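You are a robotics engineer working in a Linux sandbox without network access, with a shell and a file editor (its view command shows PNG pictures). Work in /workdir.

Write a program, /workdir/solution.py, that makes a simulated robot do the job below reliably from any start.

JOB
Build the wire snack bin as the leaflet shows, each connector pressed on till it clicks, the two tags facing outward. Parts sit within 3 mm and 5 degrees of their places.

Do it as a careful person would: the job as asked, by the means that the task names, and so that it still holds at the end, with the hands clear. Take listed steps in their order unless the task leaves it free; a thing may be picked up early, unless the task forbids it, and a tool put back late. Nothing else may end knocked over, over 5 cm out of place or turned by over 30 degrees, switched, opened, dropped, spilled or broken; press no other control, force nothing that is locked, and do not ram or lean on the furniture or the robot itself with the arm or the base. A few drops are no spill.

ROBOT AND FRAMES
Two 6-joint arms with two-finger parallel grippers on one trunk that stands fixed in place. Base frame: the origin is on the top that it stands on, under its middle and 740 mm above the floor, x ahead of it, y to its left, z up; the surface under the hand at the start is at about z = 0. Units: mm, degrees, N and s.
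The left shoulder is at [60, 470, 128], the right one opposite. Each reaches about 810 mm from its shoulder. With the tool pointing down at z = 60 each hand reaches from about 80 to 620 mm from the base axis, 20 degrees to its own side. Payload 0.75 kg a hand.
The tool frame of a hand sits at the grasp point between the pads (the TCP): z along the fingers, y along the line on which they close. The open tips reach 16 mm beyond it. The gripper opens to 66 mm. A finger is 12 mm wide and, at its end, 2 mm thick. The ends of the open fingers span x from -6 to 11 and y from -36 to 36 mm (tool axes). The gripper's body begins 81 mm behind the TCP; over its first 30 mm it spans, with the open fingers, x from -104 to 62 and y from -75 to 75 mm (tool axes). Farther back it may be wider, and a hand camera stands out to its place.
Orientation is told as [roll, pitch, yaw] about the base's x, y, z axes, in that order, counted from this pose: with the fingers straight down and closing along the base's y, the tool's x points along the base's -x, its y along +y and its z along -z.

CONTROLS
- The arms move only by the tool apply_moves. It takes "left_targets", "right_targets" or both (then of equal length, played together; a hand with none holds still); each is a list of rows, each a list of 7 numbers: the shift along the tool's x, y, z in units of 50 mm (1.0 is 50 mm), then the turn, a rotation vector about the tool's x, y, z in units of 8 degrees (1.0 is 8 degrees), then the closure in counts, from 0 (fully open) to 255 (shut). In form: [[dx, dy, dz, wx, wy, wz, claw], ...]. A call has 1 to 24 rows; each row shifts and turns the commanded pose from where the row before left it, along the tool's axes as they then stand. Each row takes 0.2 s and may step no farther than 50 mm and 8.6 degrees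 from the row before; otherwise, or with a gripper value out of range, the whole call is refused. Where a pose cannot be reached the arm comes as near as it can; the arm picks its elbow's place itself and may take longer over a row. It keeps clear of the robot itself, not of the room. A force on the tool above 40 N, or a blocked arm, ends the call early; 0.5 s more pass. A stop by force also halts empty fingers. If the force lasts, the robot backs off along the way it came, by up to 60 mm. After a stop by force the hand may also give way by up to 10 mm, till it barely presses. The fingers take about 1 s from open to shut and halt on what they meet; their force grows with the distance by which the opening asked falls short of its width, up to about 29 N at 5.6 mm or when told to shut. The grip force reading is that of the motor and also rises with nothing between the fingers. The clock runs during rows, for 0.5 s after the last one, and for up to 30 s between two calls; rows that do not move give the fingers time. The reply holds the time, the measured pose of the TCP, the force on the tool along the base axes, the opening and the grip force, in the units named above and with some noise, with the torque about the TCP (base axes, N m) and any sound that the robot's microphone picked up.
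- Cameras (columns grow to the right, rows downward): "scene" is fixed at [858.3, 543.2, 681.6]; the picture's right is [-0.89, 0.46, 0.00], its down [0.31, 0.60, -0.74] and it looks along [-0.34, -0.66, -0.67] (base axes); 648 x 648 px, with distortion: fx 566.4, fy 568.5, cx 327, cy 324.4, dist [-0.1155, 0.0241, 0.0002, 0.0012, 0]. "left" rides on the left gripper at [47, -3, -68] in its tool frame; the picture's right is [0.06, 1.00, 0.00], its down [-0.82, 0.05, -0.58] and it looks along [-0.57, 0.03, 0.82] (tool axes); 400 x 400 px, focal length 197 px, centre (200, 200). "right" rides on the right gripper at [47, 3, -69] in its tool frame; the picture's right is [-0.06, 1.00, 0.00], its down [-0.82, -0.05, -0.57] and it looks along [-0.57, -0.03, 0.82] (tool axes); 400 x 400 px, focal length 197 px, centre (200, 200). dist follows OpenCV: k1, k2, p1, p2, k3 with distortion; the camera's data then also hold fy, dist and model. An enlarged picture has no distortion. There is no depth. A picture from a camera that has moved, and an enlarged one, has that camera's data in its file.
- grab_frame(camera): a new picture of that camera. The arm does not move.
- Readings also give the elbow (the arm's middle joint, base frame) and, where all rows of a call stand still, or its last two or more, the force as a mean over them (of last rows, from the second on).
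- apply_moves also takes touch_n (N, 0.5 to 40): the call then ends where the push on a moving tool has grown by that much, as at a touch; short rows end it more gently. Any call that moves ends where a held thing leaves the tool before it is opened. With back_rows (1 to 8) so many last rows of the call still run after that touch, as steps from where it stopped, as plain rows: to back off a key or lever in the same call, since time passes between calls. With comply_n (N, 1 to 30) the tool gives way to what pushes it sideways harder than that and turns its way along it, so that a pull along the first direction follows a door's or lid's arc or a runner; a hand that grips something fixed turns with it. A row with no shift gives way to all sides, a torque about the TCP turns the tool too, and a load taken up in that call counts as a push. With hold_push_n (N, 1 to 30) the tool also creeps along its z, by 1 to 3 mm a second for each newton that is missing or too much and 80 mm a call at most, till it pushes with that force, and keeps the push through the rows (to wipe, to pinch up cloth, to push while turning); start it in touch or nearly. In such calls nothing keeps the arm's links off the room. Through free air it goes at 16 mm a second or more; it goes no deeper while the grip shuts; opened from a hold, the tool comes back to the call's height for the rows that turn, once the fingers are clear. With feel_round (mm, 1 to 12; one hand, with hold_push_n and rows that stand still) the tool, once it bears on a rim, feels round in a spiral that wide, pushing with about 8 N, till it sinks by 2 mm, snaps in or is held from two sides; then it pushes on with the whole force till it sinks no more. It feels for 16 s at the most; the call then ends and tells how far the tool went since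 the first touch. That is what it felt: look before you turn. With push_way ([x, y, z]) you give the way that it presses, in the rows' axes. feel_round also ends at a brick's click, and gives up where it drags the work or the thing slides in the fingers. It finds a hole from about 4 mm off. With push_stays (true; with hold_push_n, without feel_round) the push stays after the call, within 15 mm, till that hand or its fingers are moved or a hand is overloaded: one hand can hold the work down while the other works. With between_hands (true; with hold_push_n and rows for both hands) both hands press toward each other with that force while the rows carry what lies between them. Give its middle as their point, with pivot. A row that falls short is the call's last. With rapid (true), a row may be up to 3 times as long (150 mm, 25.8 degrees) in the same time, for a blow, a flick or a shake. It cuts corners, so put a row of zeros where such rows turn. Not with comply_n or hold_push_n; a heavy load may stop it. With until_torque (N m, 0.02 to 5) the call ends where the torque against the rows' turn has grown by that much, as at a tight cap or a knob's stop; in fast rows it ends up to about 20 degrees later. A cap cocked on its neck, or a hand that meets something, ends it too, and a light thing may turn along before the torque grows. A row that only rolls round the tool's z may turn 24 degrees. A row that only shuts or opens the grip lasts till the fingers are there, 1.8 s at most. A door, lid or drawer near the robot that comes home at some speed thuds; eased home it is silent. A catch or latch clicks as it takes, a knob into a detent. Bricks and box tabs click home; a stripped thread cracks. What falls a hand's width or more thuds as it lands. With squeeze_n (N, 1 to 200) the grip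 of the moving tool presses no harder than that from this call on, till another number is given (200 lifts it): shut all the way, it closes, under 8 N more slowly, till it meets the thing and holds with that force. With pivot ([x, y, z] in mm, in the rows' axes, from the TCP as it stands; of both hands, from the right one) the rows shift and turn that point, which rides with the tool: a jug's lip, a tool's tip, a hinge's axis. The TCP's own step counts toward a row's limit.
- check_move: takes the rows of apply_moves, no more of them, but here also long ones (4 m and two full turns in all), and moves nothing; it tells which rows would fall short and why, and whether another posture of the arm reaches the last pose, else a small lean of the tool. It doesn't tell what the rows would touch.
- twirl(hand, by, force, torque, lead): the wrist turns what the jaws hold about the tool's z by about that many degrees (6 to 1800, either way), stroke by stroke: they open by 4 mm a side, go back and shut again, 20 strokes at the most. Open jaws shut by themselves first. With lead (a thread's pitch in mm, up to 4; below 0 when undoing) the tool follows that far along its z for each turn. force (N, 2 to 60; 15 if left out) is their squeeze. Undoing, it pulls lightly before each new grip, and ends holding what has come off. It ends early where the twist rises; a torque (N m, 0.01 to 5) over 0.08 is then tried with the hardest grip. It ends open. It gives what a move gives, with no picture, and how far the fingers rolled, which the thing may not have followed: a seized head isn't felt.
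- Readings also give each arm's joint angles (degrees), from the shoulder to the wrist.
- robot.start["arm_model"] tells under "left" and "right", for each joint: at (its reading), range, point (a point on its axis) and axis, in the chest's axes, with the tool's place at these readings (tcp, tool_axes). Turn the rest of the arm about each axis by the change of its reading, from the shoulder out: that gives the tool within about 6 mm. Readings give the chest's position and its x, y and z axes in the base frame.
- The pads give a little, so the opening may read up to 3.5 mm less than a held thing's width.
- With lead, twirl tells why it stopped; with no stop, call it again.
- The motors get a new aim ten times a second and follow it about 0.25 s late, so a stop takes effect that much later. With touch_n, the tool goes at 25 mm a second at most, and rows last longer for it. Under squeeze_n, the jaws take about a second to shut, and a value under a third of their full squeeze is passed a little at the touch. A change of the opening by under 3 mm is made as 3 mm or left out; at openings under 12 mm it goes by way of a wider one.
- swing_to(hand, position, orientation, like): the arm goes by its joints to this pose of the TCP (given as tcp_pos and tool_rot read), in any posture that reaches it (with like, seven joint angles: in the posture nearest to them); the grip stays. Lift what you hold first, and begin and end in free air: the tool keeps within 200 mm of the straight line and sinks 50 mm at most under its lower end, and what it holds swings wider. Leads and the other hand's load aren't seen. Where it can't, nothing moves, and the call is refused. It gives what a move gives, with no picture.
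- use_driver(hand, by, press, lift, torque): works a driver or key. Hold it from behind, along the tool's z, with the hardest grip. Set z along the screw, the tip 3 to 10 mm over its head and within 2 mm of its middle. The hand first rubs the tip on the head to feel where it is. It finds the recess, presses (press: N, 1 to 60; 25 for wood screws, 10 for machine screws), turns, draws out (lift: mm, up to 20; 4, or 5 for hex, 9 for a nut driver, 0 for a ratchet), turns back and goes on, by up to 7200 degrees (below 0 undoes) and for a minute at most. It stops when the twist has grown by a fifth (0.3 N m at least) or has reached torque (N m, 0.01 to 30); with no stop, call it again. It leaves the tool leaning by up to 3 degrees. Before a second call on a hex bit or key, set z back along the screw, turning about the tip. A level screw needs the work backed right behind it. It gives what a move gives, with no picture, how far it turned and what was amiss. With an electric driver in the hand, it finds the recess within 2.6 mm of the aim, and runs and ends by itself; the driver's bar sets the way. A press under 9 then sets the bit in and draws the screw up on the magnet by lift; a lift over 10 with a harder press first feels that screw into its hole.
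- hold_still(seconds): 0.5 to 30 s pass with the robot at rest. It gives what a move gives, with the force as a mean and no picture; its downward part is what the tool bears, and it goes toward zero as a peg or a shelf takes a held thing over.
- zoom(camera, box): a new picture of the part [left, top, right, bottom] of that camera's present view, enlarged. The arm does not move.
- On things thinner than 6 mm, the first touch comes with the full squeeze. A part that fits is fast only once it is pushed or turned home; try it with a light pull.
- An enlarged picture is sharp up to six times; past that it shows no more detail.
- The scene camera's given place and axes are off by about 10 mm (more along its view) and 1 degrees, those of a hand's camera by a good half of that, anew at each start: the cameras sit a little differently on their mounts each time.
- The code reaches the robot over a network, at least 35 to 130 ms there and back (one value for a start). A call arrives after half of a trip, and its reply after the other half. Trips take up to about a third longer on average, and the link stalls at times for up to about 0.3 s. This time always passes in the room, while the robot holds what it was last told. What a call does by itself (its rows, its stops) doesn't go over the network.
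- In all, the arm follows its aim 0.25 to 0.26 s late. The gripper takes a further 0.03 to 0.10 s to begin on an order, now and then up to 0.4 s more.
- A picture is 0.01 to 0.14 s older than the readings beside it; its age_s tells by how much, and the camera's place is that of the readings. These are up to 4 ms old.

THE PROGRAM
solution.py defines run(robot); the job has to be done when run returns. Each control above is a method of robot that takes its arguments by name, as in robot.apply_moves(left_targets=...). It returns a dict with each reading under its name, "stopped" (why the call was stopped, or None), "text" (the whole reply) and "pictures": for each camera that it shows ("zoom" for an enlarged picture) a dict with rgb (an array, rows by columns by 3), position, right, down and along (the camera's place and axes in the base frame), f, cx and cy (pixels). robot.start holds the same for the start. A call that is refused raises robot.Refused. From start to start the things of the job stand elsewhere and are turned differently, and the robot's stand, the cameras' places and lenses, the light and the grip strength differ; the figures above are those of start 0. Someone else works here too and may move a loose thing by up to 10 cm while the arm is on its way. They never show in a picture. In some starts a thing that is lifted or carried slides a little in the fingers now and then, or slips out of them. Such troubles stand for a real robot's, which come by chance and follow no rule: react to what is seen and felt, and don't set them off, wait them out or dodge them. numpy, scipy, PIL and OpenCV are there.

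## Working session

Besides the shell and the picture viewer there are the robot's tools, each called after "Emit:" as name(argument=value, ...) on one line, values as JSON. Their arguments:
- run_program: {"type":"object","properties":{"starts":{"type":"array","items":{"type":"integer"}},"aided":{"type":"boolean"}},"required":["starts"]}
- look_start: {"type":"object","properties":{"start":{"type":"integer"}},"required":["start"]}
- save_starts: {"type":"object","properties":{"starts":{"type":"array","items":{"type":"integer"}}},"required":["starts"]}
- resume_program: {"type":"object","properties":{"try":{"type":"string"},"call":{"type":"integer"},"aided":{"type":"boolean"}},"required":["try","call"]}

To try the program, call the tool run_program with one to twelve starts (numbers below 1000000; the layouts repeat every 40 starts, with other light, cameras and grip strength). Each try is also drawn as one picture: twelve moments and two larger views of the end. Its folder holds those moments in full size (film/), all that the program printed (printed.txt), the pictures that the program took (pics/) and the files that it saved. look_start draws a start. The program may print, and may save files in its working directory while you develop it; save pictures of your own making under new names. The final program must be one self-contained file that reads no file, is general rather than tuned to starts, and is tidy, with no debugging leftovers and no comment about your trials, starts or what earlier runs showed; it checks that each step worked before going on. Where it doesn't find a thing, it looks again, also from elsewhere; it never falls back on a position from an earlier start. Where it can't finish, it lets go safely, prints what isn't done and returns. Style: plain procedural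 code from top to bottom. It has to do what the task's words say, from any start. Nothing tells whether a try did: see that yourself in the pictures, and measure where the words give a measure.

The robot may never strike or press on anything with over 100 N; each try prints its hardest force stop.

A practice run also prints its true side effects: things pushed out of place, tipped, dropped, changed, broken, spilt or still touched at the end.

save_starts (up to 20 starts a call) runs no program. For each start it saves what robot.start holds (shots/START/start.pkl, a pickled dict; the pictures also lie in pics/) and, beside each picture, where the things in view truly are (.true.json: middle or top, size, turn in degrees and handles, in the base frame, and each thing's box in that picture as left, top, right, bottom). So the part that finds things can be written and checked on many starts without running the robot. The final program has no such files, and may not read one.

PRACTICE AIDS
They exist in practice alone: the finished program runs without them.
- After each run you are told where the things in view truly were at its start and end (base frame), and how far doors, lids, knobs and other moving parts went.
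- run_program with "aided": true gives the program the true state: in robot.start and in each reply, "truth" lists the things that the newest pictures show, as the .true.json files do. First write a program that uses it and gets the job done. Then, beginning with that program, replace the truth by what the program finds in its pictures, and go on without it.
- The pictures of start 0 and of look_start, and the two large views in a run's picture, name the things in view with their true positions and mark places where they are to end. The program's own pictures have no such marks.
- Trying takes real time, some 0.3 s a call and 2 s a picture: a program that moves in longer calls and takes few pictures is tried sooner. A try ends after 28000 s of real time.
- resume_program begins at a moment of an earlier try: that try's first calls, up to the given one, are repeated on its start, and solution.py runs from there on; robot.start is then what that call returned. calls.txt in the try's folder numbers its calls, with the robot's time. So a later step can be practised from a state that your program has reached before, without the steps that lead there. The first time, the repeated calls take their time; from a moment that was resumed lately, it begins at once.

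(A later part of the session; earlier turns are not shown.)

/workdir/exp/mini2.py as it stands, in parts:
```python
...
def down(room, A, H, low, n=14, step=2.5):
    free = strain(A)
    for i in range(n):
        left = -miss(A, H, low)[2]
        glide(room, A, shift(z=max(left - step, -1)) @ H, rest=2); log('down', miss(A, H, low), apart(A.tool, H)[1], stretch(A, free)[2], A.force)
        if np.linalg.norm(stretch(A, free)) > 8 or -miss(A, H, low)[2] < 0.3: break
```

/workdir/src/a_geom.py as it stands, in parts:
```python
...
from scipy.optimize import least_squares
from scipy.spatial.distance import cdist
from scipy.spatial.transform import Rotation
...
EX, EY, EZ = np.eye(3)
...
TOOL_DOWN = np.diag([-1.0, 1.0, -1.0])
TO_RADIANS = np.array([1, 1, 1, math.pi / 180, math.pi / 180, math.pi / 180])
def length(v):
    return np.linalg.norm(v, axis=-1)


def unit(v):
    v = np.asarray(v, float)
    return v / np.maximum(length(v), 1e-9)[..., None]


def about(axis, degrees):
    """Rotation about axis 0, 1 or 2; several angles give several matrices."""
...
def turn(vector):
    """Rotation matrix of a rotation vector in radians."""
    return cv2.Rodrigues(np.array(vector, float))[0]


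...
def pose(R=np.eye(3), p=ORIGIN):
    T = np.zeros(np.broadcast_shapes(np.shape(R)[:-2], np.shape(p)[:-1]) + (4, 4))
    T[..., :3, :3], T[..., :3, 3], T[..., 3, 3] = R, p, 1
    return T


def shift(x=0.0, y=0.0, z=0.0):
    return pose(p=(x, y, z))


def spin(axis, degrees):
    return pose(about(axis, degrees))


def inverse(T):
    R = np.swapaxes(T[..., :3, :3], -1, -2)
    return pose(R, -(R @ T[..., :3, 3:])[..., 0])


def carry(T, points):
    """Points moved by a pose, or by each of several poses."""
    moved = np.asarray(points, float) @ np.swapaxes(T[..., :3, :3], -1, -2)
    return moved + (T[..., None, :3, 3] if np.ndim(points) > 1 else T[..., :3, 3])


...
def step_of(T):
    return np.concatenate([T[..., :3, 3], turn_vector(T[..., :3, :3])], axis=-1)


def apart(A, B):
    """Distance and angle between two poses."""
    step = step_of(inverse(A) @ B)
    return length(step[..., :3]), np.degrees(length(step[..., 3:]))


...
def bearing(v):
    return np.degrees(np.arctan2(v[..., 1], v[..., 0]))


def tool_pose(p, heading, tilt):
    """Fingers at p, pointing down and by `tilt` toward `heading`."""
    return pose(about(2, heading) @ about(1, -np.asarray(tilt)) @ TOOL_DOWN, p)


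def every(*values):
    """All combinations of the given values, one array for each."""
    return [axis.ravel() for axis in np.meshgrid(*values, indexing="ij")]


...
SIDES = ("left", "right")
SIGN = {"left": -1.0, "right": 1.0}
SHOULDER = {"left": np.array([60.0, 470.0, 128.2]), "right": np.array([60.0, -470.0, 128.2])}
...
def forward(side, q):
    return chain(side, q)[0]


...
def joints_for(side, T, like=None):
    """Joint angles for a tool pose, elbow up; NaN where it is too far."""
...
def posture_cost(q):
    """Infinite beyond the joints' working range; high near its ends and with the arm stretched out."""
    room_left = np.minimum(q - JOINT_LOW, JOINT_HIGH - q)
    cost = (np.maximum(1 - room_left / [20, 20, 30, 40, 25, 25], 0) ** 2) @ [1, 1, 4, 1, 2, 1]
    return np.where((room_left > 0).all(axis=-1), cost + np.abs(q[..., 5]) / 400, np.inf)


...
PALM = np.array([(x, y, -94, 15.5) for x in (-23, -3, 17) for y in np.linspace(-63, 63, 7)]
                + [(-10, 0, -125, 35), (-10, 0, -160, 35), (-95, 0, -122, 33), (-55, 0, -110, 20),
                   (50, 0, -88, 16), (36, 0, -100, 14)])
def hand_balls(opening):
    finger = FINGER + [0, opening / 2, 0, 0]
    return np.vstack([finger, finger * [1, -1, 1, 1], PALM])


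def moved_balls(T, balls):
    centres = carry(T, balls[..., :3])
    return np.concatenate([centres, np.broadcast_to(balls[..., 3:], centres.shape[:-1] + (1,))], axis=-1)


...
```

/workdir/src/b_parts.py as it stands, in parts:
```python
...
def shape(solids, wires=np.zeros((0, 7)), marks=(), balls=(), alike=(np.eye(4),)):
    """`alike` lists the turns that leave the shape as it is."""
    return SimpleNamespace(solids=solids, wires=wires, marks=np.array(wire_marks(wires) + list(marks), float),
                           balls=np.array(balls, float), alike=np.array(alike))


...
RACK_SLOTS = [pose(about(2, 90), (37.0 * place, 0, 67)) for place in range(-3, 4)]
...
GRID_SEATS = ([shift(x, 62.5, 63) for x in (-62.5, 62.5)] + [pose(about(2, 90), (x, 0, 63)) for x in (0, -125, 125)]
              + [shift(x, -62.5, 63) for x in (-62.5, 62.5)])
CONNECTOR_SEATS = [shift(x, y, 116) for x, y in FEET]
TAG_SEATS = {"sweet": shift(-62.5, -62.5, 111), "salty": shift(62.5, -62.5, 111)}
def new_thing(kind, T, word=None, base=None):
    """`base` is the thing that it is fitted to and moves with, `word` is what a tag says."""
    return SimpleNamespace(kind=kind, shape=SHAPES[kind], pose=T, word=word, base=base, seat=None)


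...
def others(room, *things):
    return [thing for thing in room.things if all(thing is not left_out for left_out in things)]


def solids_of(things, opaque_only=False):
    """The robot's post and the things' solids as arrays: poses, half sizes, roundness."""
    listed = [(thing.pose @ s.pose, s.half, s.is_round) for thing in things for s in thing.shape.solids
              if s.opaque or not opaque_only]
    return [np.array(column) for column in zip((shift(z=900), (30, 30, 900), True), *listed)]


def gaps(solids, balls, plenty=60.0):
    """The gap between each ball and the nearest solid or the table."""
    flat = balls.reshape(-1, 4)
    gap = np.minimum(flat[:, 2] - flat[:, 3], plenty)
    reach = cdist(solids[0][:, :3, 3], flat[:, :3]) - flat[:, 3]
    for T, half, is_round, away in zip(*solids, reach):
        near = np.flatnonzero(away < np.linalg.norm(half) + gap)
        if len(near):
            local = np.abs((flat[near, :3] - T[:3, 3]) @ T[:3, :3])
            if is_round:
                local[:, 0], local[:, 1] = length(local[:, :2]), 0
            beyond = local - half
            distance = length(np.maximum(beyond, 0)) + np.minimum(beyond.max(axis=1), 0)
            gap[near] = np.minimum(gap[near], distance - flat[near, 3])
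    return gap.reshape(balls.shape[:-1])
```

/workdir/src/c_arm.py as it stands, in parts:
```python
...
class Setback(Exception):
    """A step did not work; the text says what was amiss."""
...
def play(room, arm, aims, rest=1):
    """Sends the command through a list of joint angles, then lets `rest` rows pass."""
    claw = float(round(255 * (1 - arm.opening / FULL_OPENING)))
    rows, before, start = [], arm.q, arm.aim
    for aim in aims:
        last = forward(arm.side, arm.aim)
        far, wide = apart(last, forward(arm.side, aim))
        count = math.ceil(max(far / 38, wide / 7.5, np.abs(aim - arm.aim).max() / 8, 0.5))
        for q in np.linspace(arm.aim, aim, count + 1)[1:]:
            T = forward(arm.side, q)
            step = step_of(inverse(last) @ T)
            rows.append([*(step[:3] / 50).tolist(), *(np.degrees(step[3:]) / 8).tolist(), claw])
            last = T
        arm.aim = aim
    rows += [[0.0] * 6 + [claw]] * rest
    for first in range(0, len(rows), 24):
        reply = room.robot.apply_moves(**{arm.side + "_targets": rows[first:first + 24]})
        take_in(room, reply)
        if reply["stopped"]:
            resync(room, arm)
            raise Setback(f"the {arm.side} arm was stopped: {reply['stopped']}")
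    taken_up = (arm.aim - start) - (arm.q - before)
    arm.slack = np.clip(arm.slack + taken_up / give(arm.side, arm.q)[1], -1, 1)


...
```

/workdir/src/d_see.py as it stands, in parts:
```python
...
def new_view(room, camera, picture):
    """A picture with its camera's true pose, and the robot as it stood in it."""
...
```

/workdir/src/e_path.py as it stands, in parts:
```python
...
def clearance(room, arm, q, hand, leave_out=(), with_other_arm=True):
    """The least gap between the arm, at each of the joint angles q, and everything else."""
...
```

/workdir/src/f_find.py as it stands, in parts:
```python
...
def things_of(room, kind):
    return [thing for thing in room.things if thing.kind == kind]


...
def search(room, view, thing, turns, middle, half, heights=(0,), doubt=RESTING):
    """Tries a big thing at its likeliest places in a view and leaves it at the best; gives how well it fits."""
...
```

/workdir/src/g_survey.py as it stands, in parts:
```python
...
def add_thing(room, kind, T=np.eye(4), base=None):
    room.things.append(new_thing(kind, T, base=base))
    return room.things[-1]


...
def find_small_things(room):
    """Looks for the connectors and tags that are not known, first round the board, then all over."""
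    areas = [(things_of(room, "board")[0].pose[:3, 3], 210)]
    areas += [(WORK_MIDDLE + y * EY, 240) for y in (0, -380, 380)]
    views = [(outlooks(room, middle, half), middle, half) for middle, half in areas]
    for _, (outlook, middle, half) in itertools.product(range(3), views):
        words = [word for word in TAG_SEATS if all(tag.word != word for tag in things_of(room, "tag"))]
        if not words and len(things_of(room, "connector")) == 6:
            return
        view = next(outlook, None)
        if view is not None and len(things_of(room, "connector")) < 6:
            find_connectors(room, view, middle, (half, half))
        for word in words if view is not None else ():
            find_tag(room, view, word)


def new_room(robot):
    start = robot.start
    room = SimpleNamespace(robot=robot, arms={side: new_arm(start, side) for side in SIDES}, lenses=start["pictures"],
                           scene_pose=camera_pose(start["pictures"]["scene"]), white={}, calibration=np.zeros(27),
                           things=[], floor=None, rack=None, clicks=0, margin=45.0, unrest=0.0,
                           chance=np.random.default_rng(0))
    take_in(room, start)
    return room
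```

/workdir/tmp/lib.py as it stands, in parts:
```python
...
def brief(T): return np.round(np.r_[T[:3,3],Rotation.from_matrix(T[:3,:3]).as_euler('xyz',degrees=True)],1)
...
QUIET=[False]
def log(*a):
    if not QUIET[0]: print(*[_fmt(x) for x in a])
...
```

```bash
cd /workdir && python3 - <<'EOF'
p='src/c_arm.py'; s=open(p).read()
i=s.index("    rows, before, start = [], arm.q, arm.aim"); j=s.index("    rows += [[0.0] * 6")
s=s[:i]+'''    rows, before, start = [], arm.q, arm.aim
    for aim in aims:
        line = forward(arm.side, np.linspace(arm.aim, aim, 13))
        far, wide = apart(line[:-1], line[1:])
        count = math.ceil(max(12 * far.max() / 40, 12 * wide.max() / 8, np.abs(aim - arm.aim).max() / 9, 0.5))
        line = forward(arm.side, np.linspace(arm.aim, aim, count + 1))
        steps = step_of(inverse(line[:-1]) @ line[1:]) / TO_RADIANS / [50, 50, 50, 8, 8, 8]
        rows += [step + [claw] for step in steps.tolist()]
        arm.aim = aim
'''+s[j:]
open(p,'w').write(s)
EOF
cat > src/h_plan.py <<'EOF'

# ------------------------------------------------------------------ choosing grasps
# A part gets to its seat by a chain of holds (an arm and a grasp). From one hold to the next it is
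# handed over in the air or put down on the table.

LIFT, HOVER, BACK_OFF = 34.0, 22.0, 45.0
DROP = {"grid": 0.0, "connector": 6.0, "tag": 3.0}  # how far above its seat a part is let go


def grasp(R, point, depth, opening, width, cost=0.0):
    """Both ways round of the pinch that has the tool's point (0, 0, depth) at `point` of the part."""
    return [(pose(R @ about(2, flip), point) @ shift(z=-depth), opening, width, cost) for flip in (0, 180)]


def grid_grasps():
    return [way for edge in (0, 90, 180, 270) for x in (-30, 0, 30) for tilt in range(-60, 61, 15)
            for way in grasp(about(1, edge + tilt) @ TOOL_DOWN, about(1, edge) @ (x, 0, 56), 0, 22, 1.2,
                             abs(x) / 120 + (tilt / 90) ** 2)]


def connector_grasps():
    return [way for corner in (45, 135, 225, 315) for aside in (-12, 0, 12) for tilt in (0, 15, 28, 40, 50, 58)
            for way in grasp(about(2, corner + aside) @ about(1, -tilt) @ TOOL_DOWN, (0, 0, 3), 10, 48, 34.8,
                             abs(aside) / 40 + (tilt / 60) ** 4)[:1 + (tilt > 35)]]


def tag_grasps():
    """Across the bar's thickness; across the width, at the bar or in the middle; across the length."""
    ways = [way for x in (-12, 0, 12) for tilt in range(-75, 76, 15)
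            for way in grasp(about(1, tilt) @ TOOL_DOWN, (x, 0, 15.5), 10, 24, 10, abs(x) / 60 + (tilt / 110) ** 2)]
    for lean in range(-30, 136, 15):
        R = about(0, lean) @ about(2, 90) @ TOOL_DOWN
        y = 3.5 - 6 * abs(R[2, 2]) if lean > 20 else 0
        ways += grasp(R, (0, y, 10.5 + 6 * abs(R[1, 2])), 16, 56, 43, 0.4)
        ways += grasp(R, (0, y, 0), 16, 56, 43, 0.3) if lean > 40 else []
    for swing in range(-45, 46, 15):
        ways += grasp(about(2, swing) @ about(0, -90), (0, 3.5 - 6 * abs(math.sin(math.radians(swing))), 0), 16, 54, 41, 0.5)
    return ways


def meeting_costs(grasps):
    """For each grasp of the left hand and each of the right: the cost of handing over, and where to meet."""
    y, yaw, lean, roll = every((-60, 0, 60), (70, 90, 110, 250, 270, 290), (-25, 0, 25), range(0, 360, 30))
    meetings = pose(about(2, yaw) @ about(0, lean) @ about(1, roll), np.c_[np.full(len(y), 430), y, np.full(len(y), 290)])
    tools = meetings[:, None] @ grasps.pose
    left, right = (np.maximum(posture_cost(joints_for(side, tools)), posture_cost(joints_for(side, tools @ shift(z=-BACK_OFF))))
                   + np.where((tools[..., 2, 2] < 0.1) & (SIGN[side] * tools[..., 1, 2] > 0), 0, np.inf) for side in SIDES)
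    best = np.array([np.argmin(column[:, None] + right, axis=0) for column in left.T])
    cost = left[best, np.arange(len(best))[:, None]] + right[best, np.arange(len(best))]
    hands = moved_balls(grasps.pose, grasps.hand)[:, ::2]
    for own, row in zip(hands, cost):
        theirs = hands[np.isfinite(row)]
        gap = (cdist(theirs.reshape(-1, 4)[:, :3], own[:, :3]) - own[:, 3]).min(axis=1).reshape(theirs.shape[:2]) - theirs[..., 3]
        row[np.isfinite(row)] += crowding(gap.min(axis=1, initial=99) / 5)
    return cost, meetings[best]


def grasps_for(room, kind):
    """The grasps of a kind of part; the palms are made bigger to keep their distance."""
    if kind not in room.grasps:
        listed = {"grid": grid_grasps, "connector": connector_grasps, "tag": tag_grasps}[kind]()
        poses, openings, widths, costs = map(np.array, zip(*listed))
        hands = np.array([hand_balls(opening) for opening in openings])
        hands[:, -len(PALM):, 3] += 5
        own = solids_of([new_thing(kind, shift(1000, 0, 1000))])
        free = gaps(own, moved_balls(shift(1000, 0, 1000) @ poses, hands[:, -len(PALM):])).min(axis=1) > 0
        grasps = SimpleNamespace(pose=poses[free], opening=openings[free], width=widths[free], cost=costs[free], hand=hands[free])
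        grasps.swap, grasps.meeting = meeting_costs(grasps) if kind != "connector" else (np.full((free.sum(),) * 2, np.inf), None)
        room.grasps[kind] = grasps
    return room.grasps[kind]


def crowding(gap):
    """The cost of working with so small a gap."""
    return np.where(gap > 0.8, 2 * np.maximum(1 - gap / 7, 0) ** 2, np.inf)


def ways_at(tools, rise):
    """The tool's poses at a part, lifted from there and backed off from there."""
    return np.stack([tools, shift(z=rise) @ tools, tools @ shift(z=-BACK_OFF)])


def reach_costs(side, tools, rise):
    q = joints_for(side, ways_at(tools, rise))
    cost = posture_cost(q)
    return np.where(np.abs(q - q[0]).max(axis=(0, -1)) < 45, 0.7 * cost[0] + 0.3 * cost.max(axis=0), np.inf)


def rests_for(room, thing):
    """Poses on free parts of the table at which a connector or a tag may be put down."""
    if thing.kind == "grid":
        return np.zeros((0, 4, 4))
    step, turns, lying = (30, (0, 30, 60), shift(z=10)) if thing.kind == "connector" else \
        (45, range(0, 360, 30), shift(z=5.5) @ spin(0, -90))
    x, y = every(range(290, 590, step), range(-240, 480, step))
    spots = np.c_[x, y, np.full(len(x), 70), np.zeros(len(x))]
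    flat = solids_of(others(room, thing))
    spots = spots[(gaps(flat, spots * [1, 1, 0, 0] + [0, 0, 8, 0], 60, False) > 42) & (gaps(flat, spots, 60, False) > 42)]
    return (pose(p=spots[:, :3] * [1, 1, 0])[:, None] @ spin(2, np.array(turns)) @ lying).reshape(-1, 4, 4)


def pick_poses(room, thing):
    """The poses at which the thing can be taken. A grid in the rack may also be pinched with the hand leaning:
    it then swings into line with the fingers as it comes up."""
    if thing.base is not room.rack:
        return thing.pose[None], np.zeros(1)
    leans = np.array([0, -14, 14, -26, 26, -36, 36])
    poses = thing.pose @ shift(z=56) @ spin(0, leans) @ shift(z=-56)
    gap = gaps(solids_of(others(room, thing)), moved_balls(shift(z=LIFT) @ poses, thing.shape.balls)).min(axis=1)
    return poses[(gap > 4) | (leans == 0)], (np.abs(leans) / 30)[(gap > 4) | (leans == 0)] ** 2


def cheapest_chain(cost, swap, sources, sinks):
    """The nodes of the cheapest chain, and its cost. The first nodes are the holds, the others the places."""
    count = len(swap)
    places, holds = np.nonzero(np.isfinite(cost))
    left, right = np.nonzero(np.isfinite(swap))
    graph = coo_matrix((np.r_[cost[places, holds] + 0.8, swap[left, right] + 1.5],
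                        (np.r_[places + 2 * count, left], np.r_[holds, right + count])), shape=(len(cost) + 2 * count,) * 2)
    totals, before, _ = dijkstra(graph.tocsr(), False, sources, return_predecessors=True, min_only=True)
    nodes = [sinks[np.argmin(totals[sinks])]]
    while before[nodes[0]] >= 0:
        nodes.insert(0, before[nodes[0]])
    return nodes, totals[nodes[-1]]


def plan(room, thing, seat):
    """The next step on the cheapest way of bringing the thing to its seat."""
    grasps, holder = grasps_for(room, thing.kind), holder_of(room, thing)
    arms, count, poses = list(room.arms.values()), len(grasps.pose), grasps.pose.copy()
    picks, pick_costs = (np.zeros((0, 4, 4)), np.zeros(0)) if holder else pick_poses(room, thing)
    seats = shift(z=DROP[thing.kind]) @ room.floor.pose @ seat @ thing.shape.alike
    sources = 2 * count + np.arange(len(picks))
    if holder:
        far, wide = apart(poses, inverse(holder.grip))
        poses[np.argmin(far + wide)] = inverse(holder.grip)
        sources = [np.argmin(far + wide) + count * (holder is arms[1])]
    for rests in (np.zeros((0, 4, 4)), None):
        places = np.concatenate([picks, seats, rests_for(room, thing) if rests is None else rests])
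        rises = np.where((np.arange(len(places)) - len(picks)) // len(seats) == 0, HOVER - DROP[thing.kind], LIFT)
        tools = places[:, None] @ poses
        cost = np.array([np.hstack([reach_costs(side, row, rise) + grasps.cost for side in SIDES]) for row, rise in zip(tools, rises)])
        cost += room.chance.uniform(0, room.unrest, cost.shape)
        cost[:len(picks)] += pick_costs[:, None]
        cost[1:len(picks), np.tile((poses[:, 2, 3] < 55) | (poses[:, 2, 2] > -0.4), 2)] = np.inf
        swap, checked = grasps.swap + room.chance.uniform(0, room.unrest, grasps.swap.shape), set()
        while True:
            nodes, total = cheapest_chain(cost, swap, sources, 2 * count + len(picks) + np.arange(len(seats)))
            unchecked = {(max(pair) - 2 * count, min(pair) // count) for pair in zip(nodes, nodes[1:]) if max(pair) >= 2 * count} - checked
            if not unchecked:
                break
            checked |= unchecked
            for place, a in unchecked:
                row = cost[place, a * count:(a + 1) * count]
                fair = np.isfinite(row)
                q = joints_for(SIDES[a], ways_at(tools[place, fair], rises[place]))
                row[fair] += crowding(clearance(room, arms[a], q, grasps.hand[fair], [thing], False).min(axis=0))
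        if total < (4.5 if holder is None else 3.0):
            break
    log("plan", thing.kind, "cost", total, "checked", len(checked), "of", len(places),
        [(SIDES[n // count], int(n % count), brief(poses[n % count])) if n < 2 * count else brief(places[n - 2 * count]) for n in nodes])
    if not np.isfinite(total):
        raise Setback(f"no grasp brings the {thing.kind} to its place")
    hold = nodes[1] if nodes[1] < 2 * count else nodes[0]
    step = SimpleNamespace(arm=arms[hold // count], tool=poses[hold % count], opening=grasps.opening[hold % count],
                           width=grasps.width[hold % count], total=total)
    if holder is None:
        step.action, step.place = "pick", places[nodes[0] - 2 * count]
    elif nodes[1] < 2 * count:
        step.action, step.place = "hand over", grasps.meeting[min(nodes[:2]), max(nodes[:2]) - count]
    elif nodes[1] < 2 * count + len(seats):
        step.action, step.place = "fit", seat @ thing.shape.alike[nodes[1] - 2 * count]
    else:
        step.action, step.place = "put down", places[nodes[1] - 2 * count]
    return step


def holder_of(room, thing):
    return next((arm for arm in room.arms.values() if arm.held is thing), None)


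def press_options(room, connector_pose):
    """Cost, arm and tool pose of the best way to press on a connector's top with the tips of the shut fingers."""
    heading, tilt, flip = every(range(0, 360, 10), range(6, 61, 6), (0, 180))
    tips = np.c_[np.where(flip, -6, 6), np.zeros(len(flip)), np.full(len(flip), 16)]
    tools = tool_pose(carry(connector_pose, (0, 0, 10)), heading, tilt) @ spin(2, flip) @ pose(p=-tips)
    options = []
    for arm in room.arms.values():
        cost = reach_costs(arm.side, tools, LIFT) + (tilt / 50) ** 2 + room.chance.uniform(0, room.unrest, len(tilt))
        best = np.argsort(cost)[:min(np.isfinite(cost).sum(), 30)]
        if len(best):
            gap = clearance(room, arm, joints_for(arm.side, shift(z=12) @ tools[best]), hand_balls(0), (), False)
            options += zip(cost[best] + crowding(gap - 6), itertools.repeat(arm), tools[best], tips[best])
    return min(options, key=lambda option: option[0], default=(np.inf,) * 4)
EOF
python3 - <<'EOF'
p='/workdir/src/b_parts.py'; s=open(p).read()
s=s.replace('''def gaps(solids, balls, plenty=60.0):
    """The gap between each ball and the nearest solid or the table."""
    flat = balls.reshape(-1, 4)
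    gap = np.minimum(flat[:, 2] - flat[:, 3], plenty)''','''def gaps(solids, balls, plenty=60.0, table=True):
    """The gap between each ball and the nearest solid or the table."""
    flat = balls.reshape(-1, 4)
    gap = np.minimum(flat[:, 2] - flat[:, 3], plenty) if table else np.full(len(flat), float(plenty))''')
open(p,'w').write(s)
p='/workdir/src/a_geom.py'; s=open(p).read()
s=s.replace('from scipy.spatial.distance','from scipy.sparse import coo_matrix\nfrom scipy.sparse.csgraph import dijkstra\nfrom scipy.spatial.distance')
open(p,'w').write(s)
p='/workdir/src/g_survey.py'; s=open(p).read()
s=s.replace("things=[], floor=None,","things=[], grasps={}, floor=None,")
open(p,'w').write(s)
EOF
cat > tmp/layouts.py <<'EOF'
# rooms of the known layouts, from the true places and the start pictures
exec(open('tmp/lib.py').read())
QUIET[0]=True; out={}
for s in range(20):
    st=pickle.load(open(f'shots/{s}/start.pkl','rb')); room=new_room(SimpleNamespace(start=st)); T={}
    for f in sorted(glob.glob(f'shots/{s}/pics/*.true.json')):
        for t in json.load(open(f))['things']: T[t['name'],tuple(t['centre'])]=t
    g=lambda n:[t for t in T.values() if n in t['name']]
    p=dict(st['pictures']['scene']); K=np.array([[p['f'],0,p['cx']],[0,p['fy'],p['cy']],[0,0,1]]); K2=np.array([[p['f']*1.5,0,p['cx']*1.5],[0,p['f']*1.5,p['cy']*1.5],[0,0,1]])
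    m=cv2.initUndistortRectifyMap(K,np.array(p['dist']),None,K2,(972,972),cv2.CV_32FC1); p['rgb']=cv2.remap(p['rgb'],*m,cv2.INTER_CUBIC); p['f']*=1.5; p['cx']*=1.5; p['cy']*=1.5
    v=new_view(room,'scene',p); t=g('floor')[0]; G=pose(about(2,t['yaw']),[*t['centre'][:2],0]); fl=add_thing(room,'floor')
    search(room,v,fl,t['yaw']+np.arange(-4,5,2),G[:3,3],(50,50),doubt=(30,30,30,2,2,8)); room.scene_pose=G@inverse(fl.pose)@v.pose; fl.pose=G; v=new_view(room,'scene',p)
    lf=add_thing(room,'leaflet'); a=search(room,v,lf,np.arange(-45,45),(280,30),(160,400),doubt=(15,15,2,.3,2,5))
    W=g('wire grid'); rk=pose(about(2,W[0]['yaw']-90),[*np.mean([t['centre'] for t in W],0)[:2],0])
    add_thing(room,'rack',rk); bd=add_thing(room,'board'); b=search(room,v,bd,np.arange(-10,10,2),(500,300),(100,200))
    small=[]
    for t in g('connector')+g('tag'):
        c=np.array(t['centre']); R=about(2,t['yaw']); kind='tag' if 'tag' in t['name'] else 'connector'
        if kind=='tag' and t['tilt']>45: R=R@about(0,-t['tilt'])
        elif t['tilt']>10:
            l=carry(inverse(bd.pose),c); d=bd.pose[:3,:3]@(np.array([np.sign(l[0]),0,0]) if abs(l[0])-128>abs(l[1])-88 else np.array([0,np.sign(l[1]),0])); R=turn(np.cross(EZ,d)*np.radians(t['tilt']))@R
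        small.append((kind,pose(R,c+[0,0,.3]),t['name'].split()[0] if kind=='tag' else None))
    out[s]=dict(floor=G,leaflet=pose(about(2,bearing(lf.pose[:3,0])),[*lf.pose[:2,3],0]),rack=rk,board=bd.pose,small=small); print(s,len(W),round(a,2),brief(lf.pose)[[0,1,5]],round(b,2),brief(bd.pose)[[0,1,5]],end=' | ')
pickle.dump(out,open('tmp/layouts.pkl','wb'))
EOF
python3 tmp/layouts.py
```

```text
0 7 0.57 [307.9 -20.7  11.7] 0.4 [526.5 210.8  -1.3] | 1 7 0.85 [305.3 -98.6  -7.4] 0.53 [473.9 307.4   0.9] | 2 7 0.78 [280.6 -18.8  -1.8] 0.57 [475.6 306.4  -0.2] | 3 7 0.67 [337.6 105.2  -2.8] 0.53 [525.  358.5   0.6] | 4 7 0.44 [261.1  69.9   1.8] 0.5 [475.1 405.9   0.7] | 5 7 0.46 [308.8 100.    9.4] 0.66 [525.5 358.3   3.3] | 6 7 0.33 [248.1  88.2   3.5] 0.56 [476.2 313.2   3.5] | 7 7 0.86 [288.1  77.6   1.7] 0.41 [474.5 310.    1. ] | 8 7 0.57 [304.5 132.2  14.9] 0.62 [518.3 357.3  -2.3] | 9 7 0.65 [279.9  91.4  -4.3] 0.44 [475.1 309.6   0.5] | 10 7 0.86 [343.5 -40.6   0.6] 0.54 [537.2 361.    1.5] | 11 7 0.85 [265.1  -7.5  -3.5] 0.5 [473.1 312.   -0.1] | 12 7 0.55 [282.  -96.   -1.2] 0.55 [473.3 405.2   0.4] | 13 7 0.87 [277.9 -12.5   7.3] 0.41 [474.1 306.7   0.8] | 14 7 0.65 [338.6 112.4  -1.8] 0.42 [523.9 209.   -0.3] | 15 7 0.74 [271.3 -19.1  -0.9] 0.5 [475.  356.6   0.3] | 16 7 0.63 [336.  -39.5  -0.8] 0.5 [524.  358.   -0.8] | 17 7 0.56 [315.2 111.7  -4.7] 0.48 [524.3 355.8   0.4] | 18 7 0.9 [303.3  -3.7  -0.7] 0.43 [473.2 310.4   1.1] | 19 7 0.6 [285.4 -13.2  -5.3] 0.53 [462.4 320.6  -0.7] | 
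```

```bash
cd /workdir && cat > tmp/p0.py <<'EOF'
exec(open('tmp/lib.py').read())
QUIET[0]=True; LAY=pickle.load(open('tmp/layouts.pkl','rb')); GR={}
def make(s,flip=0,floor=None):
    l=LAY[s]; room=new_room(SimpleNamespace(start=pickle.load(open(f'shots/{s}/start.pkl','rb')))); room.grasps=GR; room.margin=22
    room.floor=add_thing(room,'floor',(l['floor'] if floor is None else floor)@spin(2,flip)); room.rack=add_thing(room,'rack',l['rack'])
    for S in RACK_SLOTS: add_thing(room,'grid',l['rack']@S,room.rack)
    add_thing(room,'leaflet',l['leaflet']); add_thing(room,'board',l['board'])
    for k,T,w in l['small']: add_thing(room,k,T).word=w
    return room
def dry(room):
    out=[]
    def do(thing,seat,tag):
        try:
            st=plan(room,thing,seat); c=st.total; txt=st.arm.side[0]
            st.arm.held,st.arm.grip=thing,inverse(st.tool); s2=plan(room,thing,seat); st.arm.held=None; txt+={'fit':'','hand over':'H','put down':'P'}[s2.action]
        except Setback: c=99; txt='!'
        for a in room.arms.values(): a.held=None
        thing.pose,thing.base=room.floor.pose@seat,room.floor; out.append(f'{txt}{c:.1f}')
    for seat in GRID_SEATS: do(max((t for t in things_of(room,'grid') if t.base is room.rack),key=lambda t:t.pose[0,3]),seat,'g')
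    out.append('|'); pr=[]
    for seat in CONNECTOR_SEATS:
        do(min((t for t in things_of(room,'connector') if t.base is None),key=lambda t:length(t.pose[:3,3]-SHOULDER['left'])),seat,'c'); pr.append(press_options(room,room.floor.pose@seat)[0])
    out.append('press %.1f |'%max(pr))
    for w,seat in TAG_SEATS.items(): do([t for t in things_of(room,'tag') if t.word==w][0],seat,'t')
    return ' '.join(out)
if __name__=='__main__':
  for s in map(int,sys.argv[1:]):
    T=LAY[s]['floor']; front=-T[:3,1]; flip=0 if front@unit(SHOULDER['left']-T[:3,3])>0 else 180
    t0=time.time(); print(s,brief(T@spin(2,flip))[[0,1,5]],dry(make(s,flip)),'%.0fs'%(time.time()-t0),flush=True)
EOF
(python3 tmp/p0.py 0 1 2 3 4 5 6 7 8 9 > tmp/o1 2>&1 & python3 tmp/p0.py 10 11 12 13 14 15 16 17 18 19 > tmp/o2 2>&1; wait); cat tmp/o1 tmp/o2
```

```text
/workdir/tmp/p0.py:14: UserWarning: Gimbal lock detected. Setting third angle to zero since it is not possible to uniquely determine all angles.
  st=plan(room,thing,seat); c=st.total; txt=st.arm.side[0]
/workdir/tmp/p0.py:15: UserWarning: Gimbal lock detected. Setting third angle to zero since it is not possible to uniquely determine all angles.
  st.arm.held,st.arm.grip=thing,inverse(st.tool); s2=plan(room,thing,seat); st.arm.held=None; txt+={'fit':'','hand over':'H','put down':'P'}[s2.action]
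0 [ 519.  -90. -112.] r2.9 r2.1 r3.0 rH3.9 r1.9 r2.1 r1.9 | l3.4 l5.4 l4.2 lP5.1 l6.0 lP11.5 press 2.3 | l5.5 lH5.3 8s
1 [ 506.   -3. -172.] r2.4 r2.1 rH3.9 rH5.2 r2.0 rH4.3 rH3.7 | l5.4 !99.0 l1.8 l3.5 l1.8 l2.2 press 1.7 | l4.6 l4.3 3s
2 [492.  25. 148.] rH4.3 rH3.8 r2.5 r2.9 r2.5 rH3.8 rH3.5 | l7.7 lP4.8 l2.4 l3.3 l1.7 l1.7 press 2.3 | lH8.5 lH8.9 5s
3 [518. 102. 171.] !99.0 rH6.0 rH4.5 !99.0 r2.6 rH3.8 rH3.6 | l3.2 !99.0 l1.8 l3.6 l1.9 l2.1 press 3.4 | l2.1 lH8.7 4s
4 [440. 185. 178.] l2.8 l3.6 l2.7 l2.5 l2.9 rH3.6 rH3.6 | l1.9 l2.2 l1.7 l1.8 l1.7 l1.8 press 0.4 | l1.9 l1.9 1s
5 [518.  65. -93.] rH5.4 r4.3 rH4.0 rH3.7 r2.4 rH3.7 r2.3 | l1.8 l3.0 l1.8 l2.4 l2.7 lP5.9 press 0.7 | l2.1 l5.4 3s
6 [415. -16. -80.] r2.3 r2.4 r2.1 rH3.7 r1.8 r2.2 r1.8 | l1.7 l1.7 l2.1 l2.4 !99.0 !99.0 press 0.5 | l2.2 l2.6 3s
7 [ 478.   51. -162.] r2.5 r2.1 rH3.8 rH3.9 r2.1 rH3.7 r3.1 | l3.0 l3.6 l1.7 l2.5 l1.7 l2.8 press 1.6 | l2.3 l4.2 1s
8 [572.  91. -90.] rH8.3 !99.0 rH4.2 rH3.8 r2.5 rH3.7 r4.2 | l1.8 l2.6 l2.2 l3.8 l3.5 lP6.4 press 1.8 | l4.5 l4.1 1s
9 [ 471.   11. -173.] r2.8 r2.1 r2.6 rH4.0 r2.0 !99.0 r3.0 | l2.6 !99.0 l1.8 !99.0 l1.9 l2.8 press 1.1 | l3.8 lH5.9 4s
/workdir/tmp/p0.py:14: UserWarning: Gimbal lock detected. Setting third angle to zero since it is not possible to uniquely determine all angles.
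  st=plan(room,thing,seat); c=st.total; txt=st.arm.side[0]
/workdir/tmp/p0.py:15: UserWarning: Gimbal lock detected. Setting third angle to zero since it is not possible to uniquely determine all angles.
  st.arm.held,st.arm.grip=thing,inverse(st.tool); s2=plan(room,thing,seat); st.arm.held=None; txt+={'fit':'','hand over':'H','put down':'P'}[s2.action]
10 [ 537.   94. -158.] !99.0 r2.4 rH3.8 rH3.9 rH3.6 rH3.9 rH3.7 | l2.2 lP7.0 l1.8 l2.6 l1.9 l3.6 press 2.0 | l2.9 l2.0 4s
11 [469.  41. 163.] r3.5 r2.9 r2.4 r5.3 r2.0 rH3.7 rH3.6 | l4.2 lP4.8 l1.8 l2.1 l1.8 l1.8 press 1.1 | l2.3 l3.6 2s
12 [513. 114. -39.] rH3.7 rH4.0 !99.0 rH3.7 r2.7 rH3.5 l3.6 | l1.7 l1.9 l2.3 l2.2 l6.1 l5.9 press 1.4 | l1.9 lH9.0 5s
13 [493.  71. 157.] rH4.1 rH3.7 r3.0 r7.4 r2.4 rH3.7 l3.5 | l4.0 lP5.7 l2.1 l2.1 l1.7 l2.7 press 1.1 | lH8.1 l1.9 3s
14 [ 531. -108.  134.] r3.5 r2.6 r2.0 r2.0 r2.0 !99.0 !99.0 | lP10.3 lP5.5 lP9.7 lP4.5 l4.8 lP6.9 press 1.0 | lH13.6 !99.0 16s
15 [ 448.  116. -167.] r3.4 r2.5 rH3.8 rH3.9 r2.4 l3.2 l3.0 | l1.8 l2.6 l1.7 l1.9 l1.8 l1.9 press 0.7 | l2.1 l1.9 1s
16 [507.  86. 171.] rH7.0 rH5.3 rH4.0 !99.0 r2.4 l3.4 l2.9 | l3.3 l6.6 l1.8 l2.1 l1.7 l1.7 press 2.1 | l2.1 l1.9 1s
17 [ 499.   43. -122.] r5.1 r2.2 rH4.1 rH3.7 r2.7 rH4.0 r2.0 | l1.8 lP5.8 l2.2 lP10.8 l2.6 lP7.9 press 1.1 | lH9.0 l3.8 9s
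18 [ 515.   -6. -113.] r2.6 r2.2 rH3.8 rH3.6 r2.0 r2.8 r1.9 | l1.8 l4.4 l2.1 l5.3 l2.5 lP3.9 press 1.1 | l2.5 l4.2 2s
19 [ 500.  -51. -178.] r2.8 r2.1 r2.5 !99.0 r2.0 rH6.1 r2.4 | lP5.9 lP6.4 l2.3 l5.3 l1.8 l2.8 press 1.9 | l6.3 l2.6 6s
```

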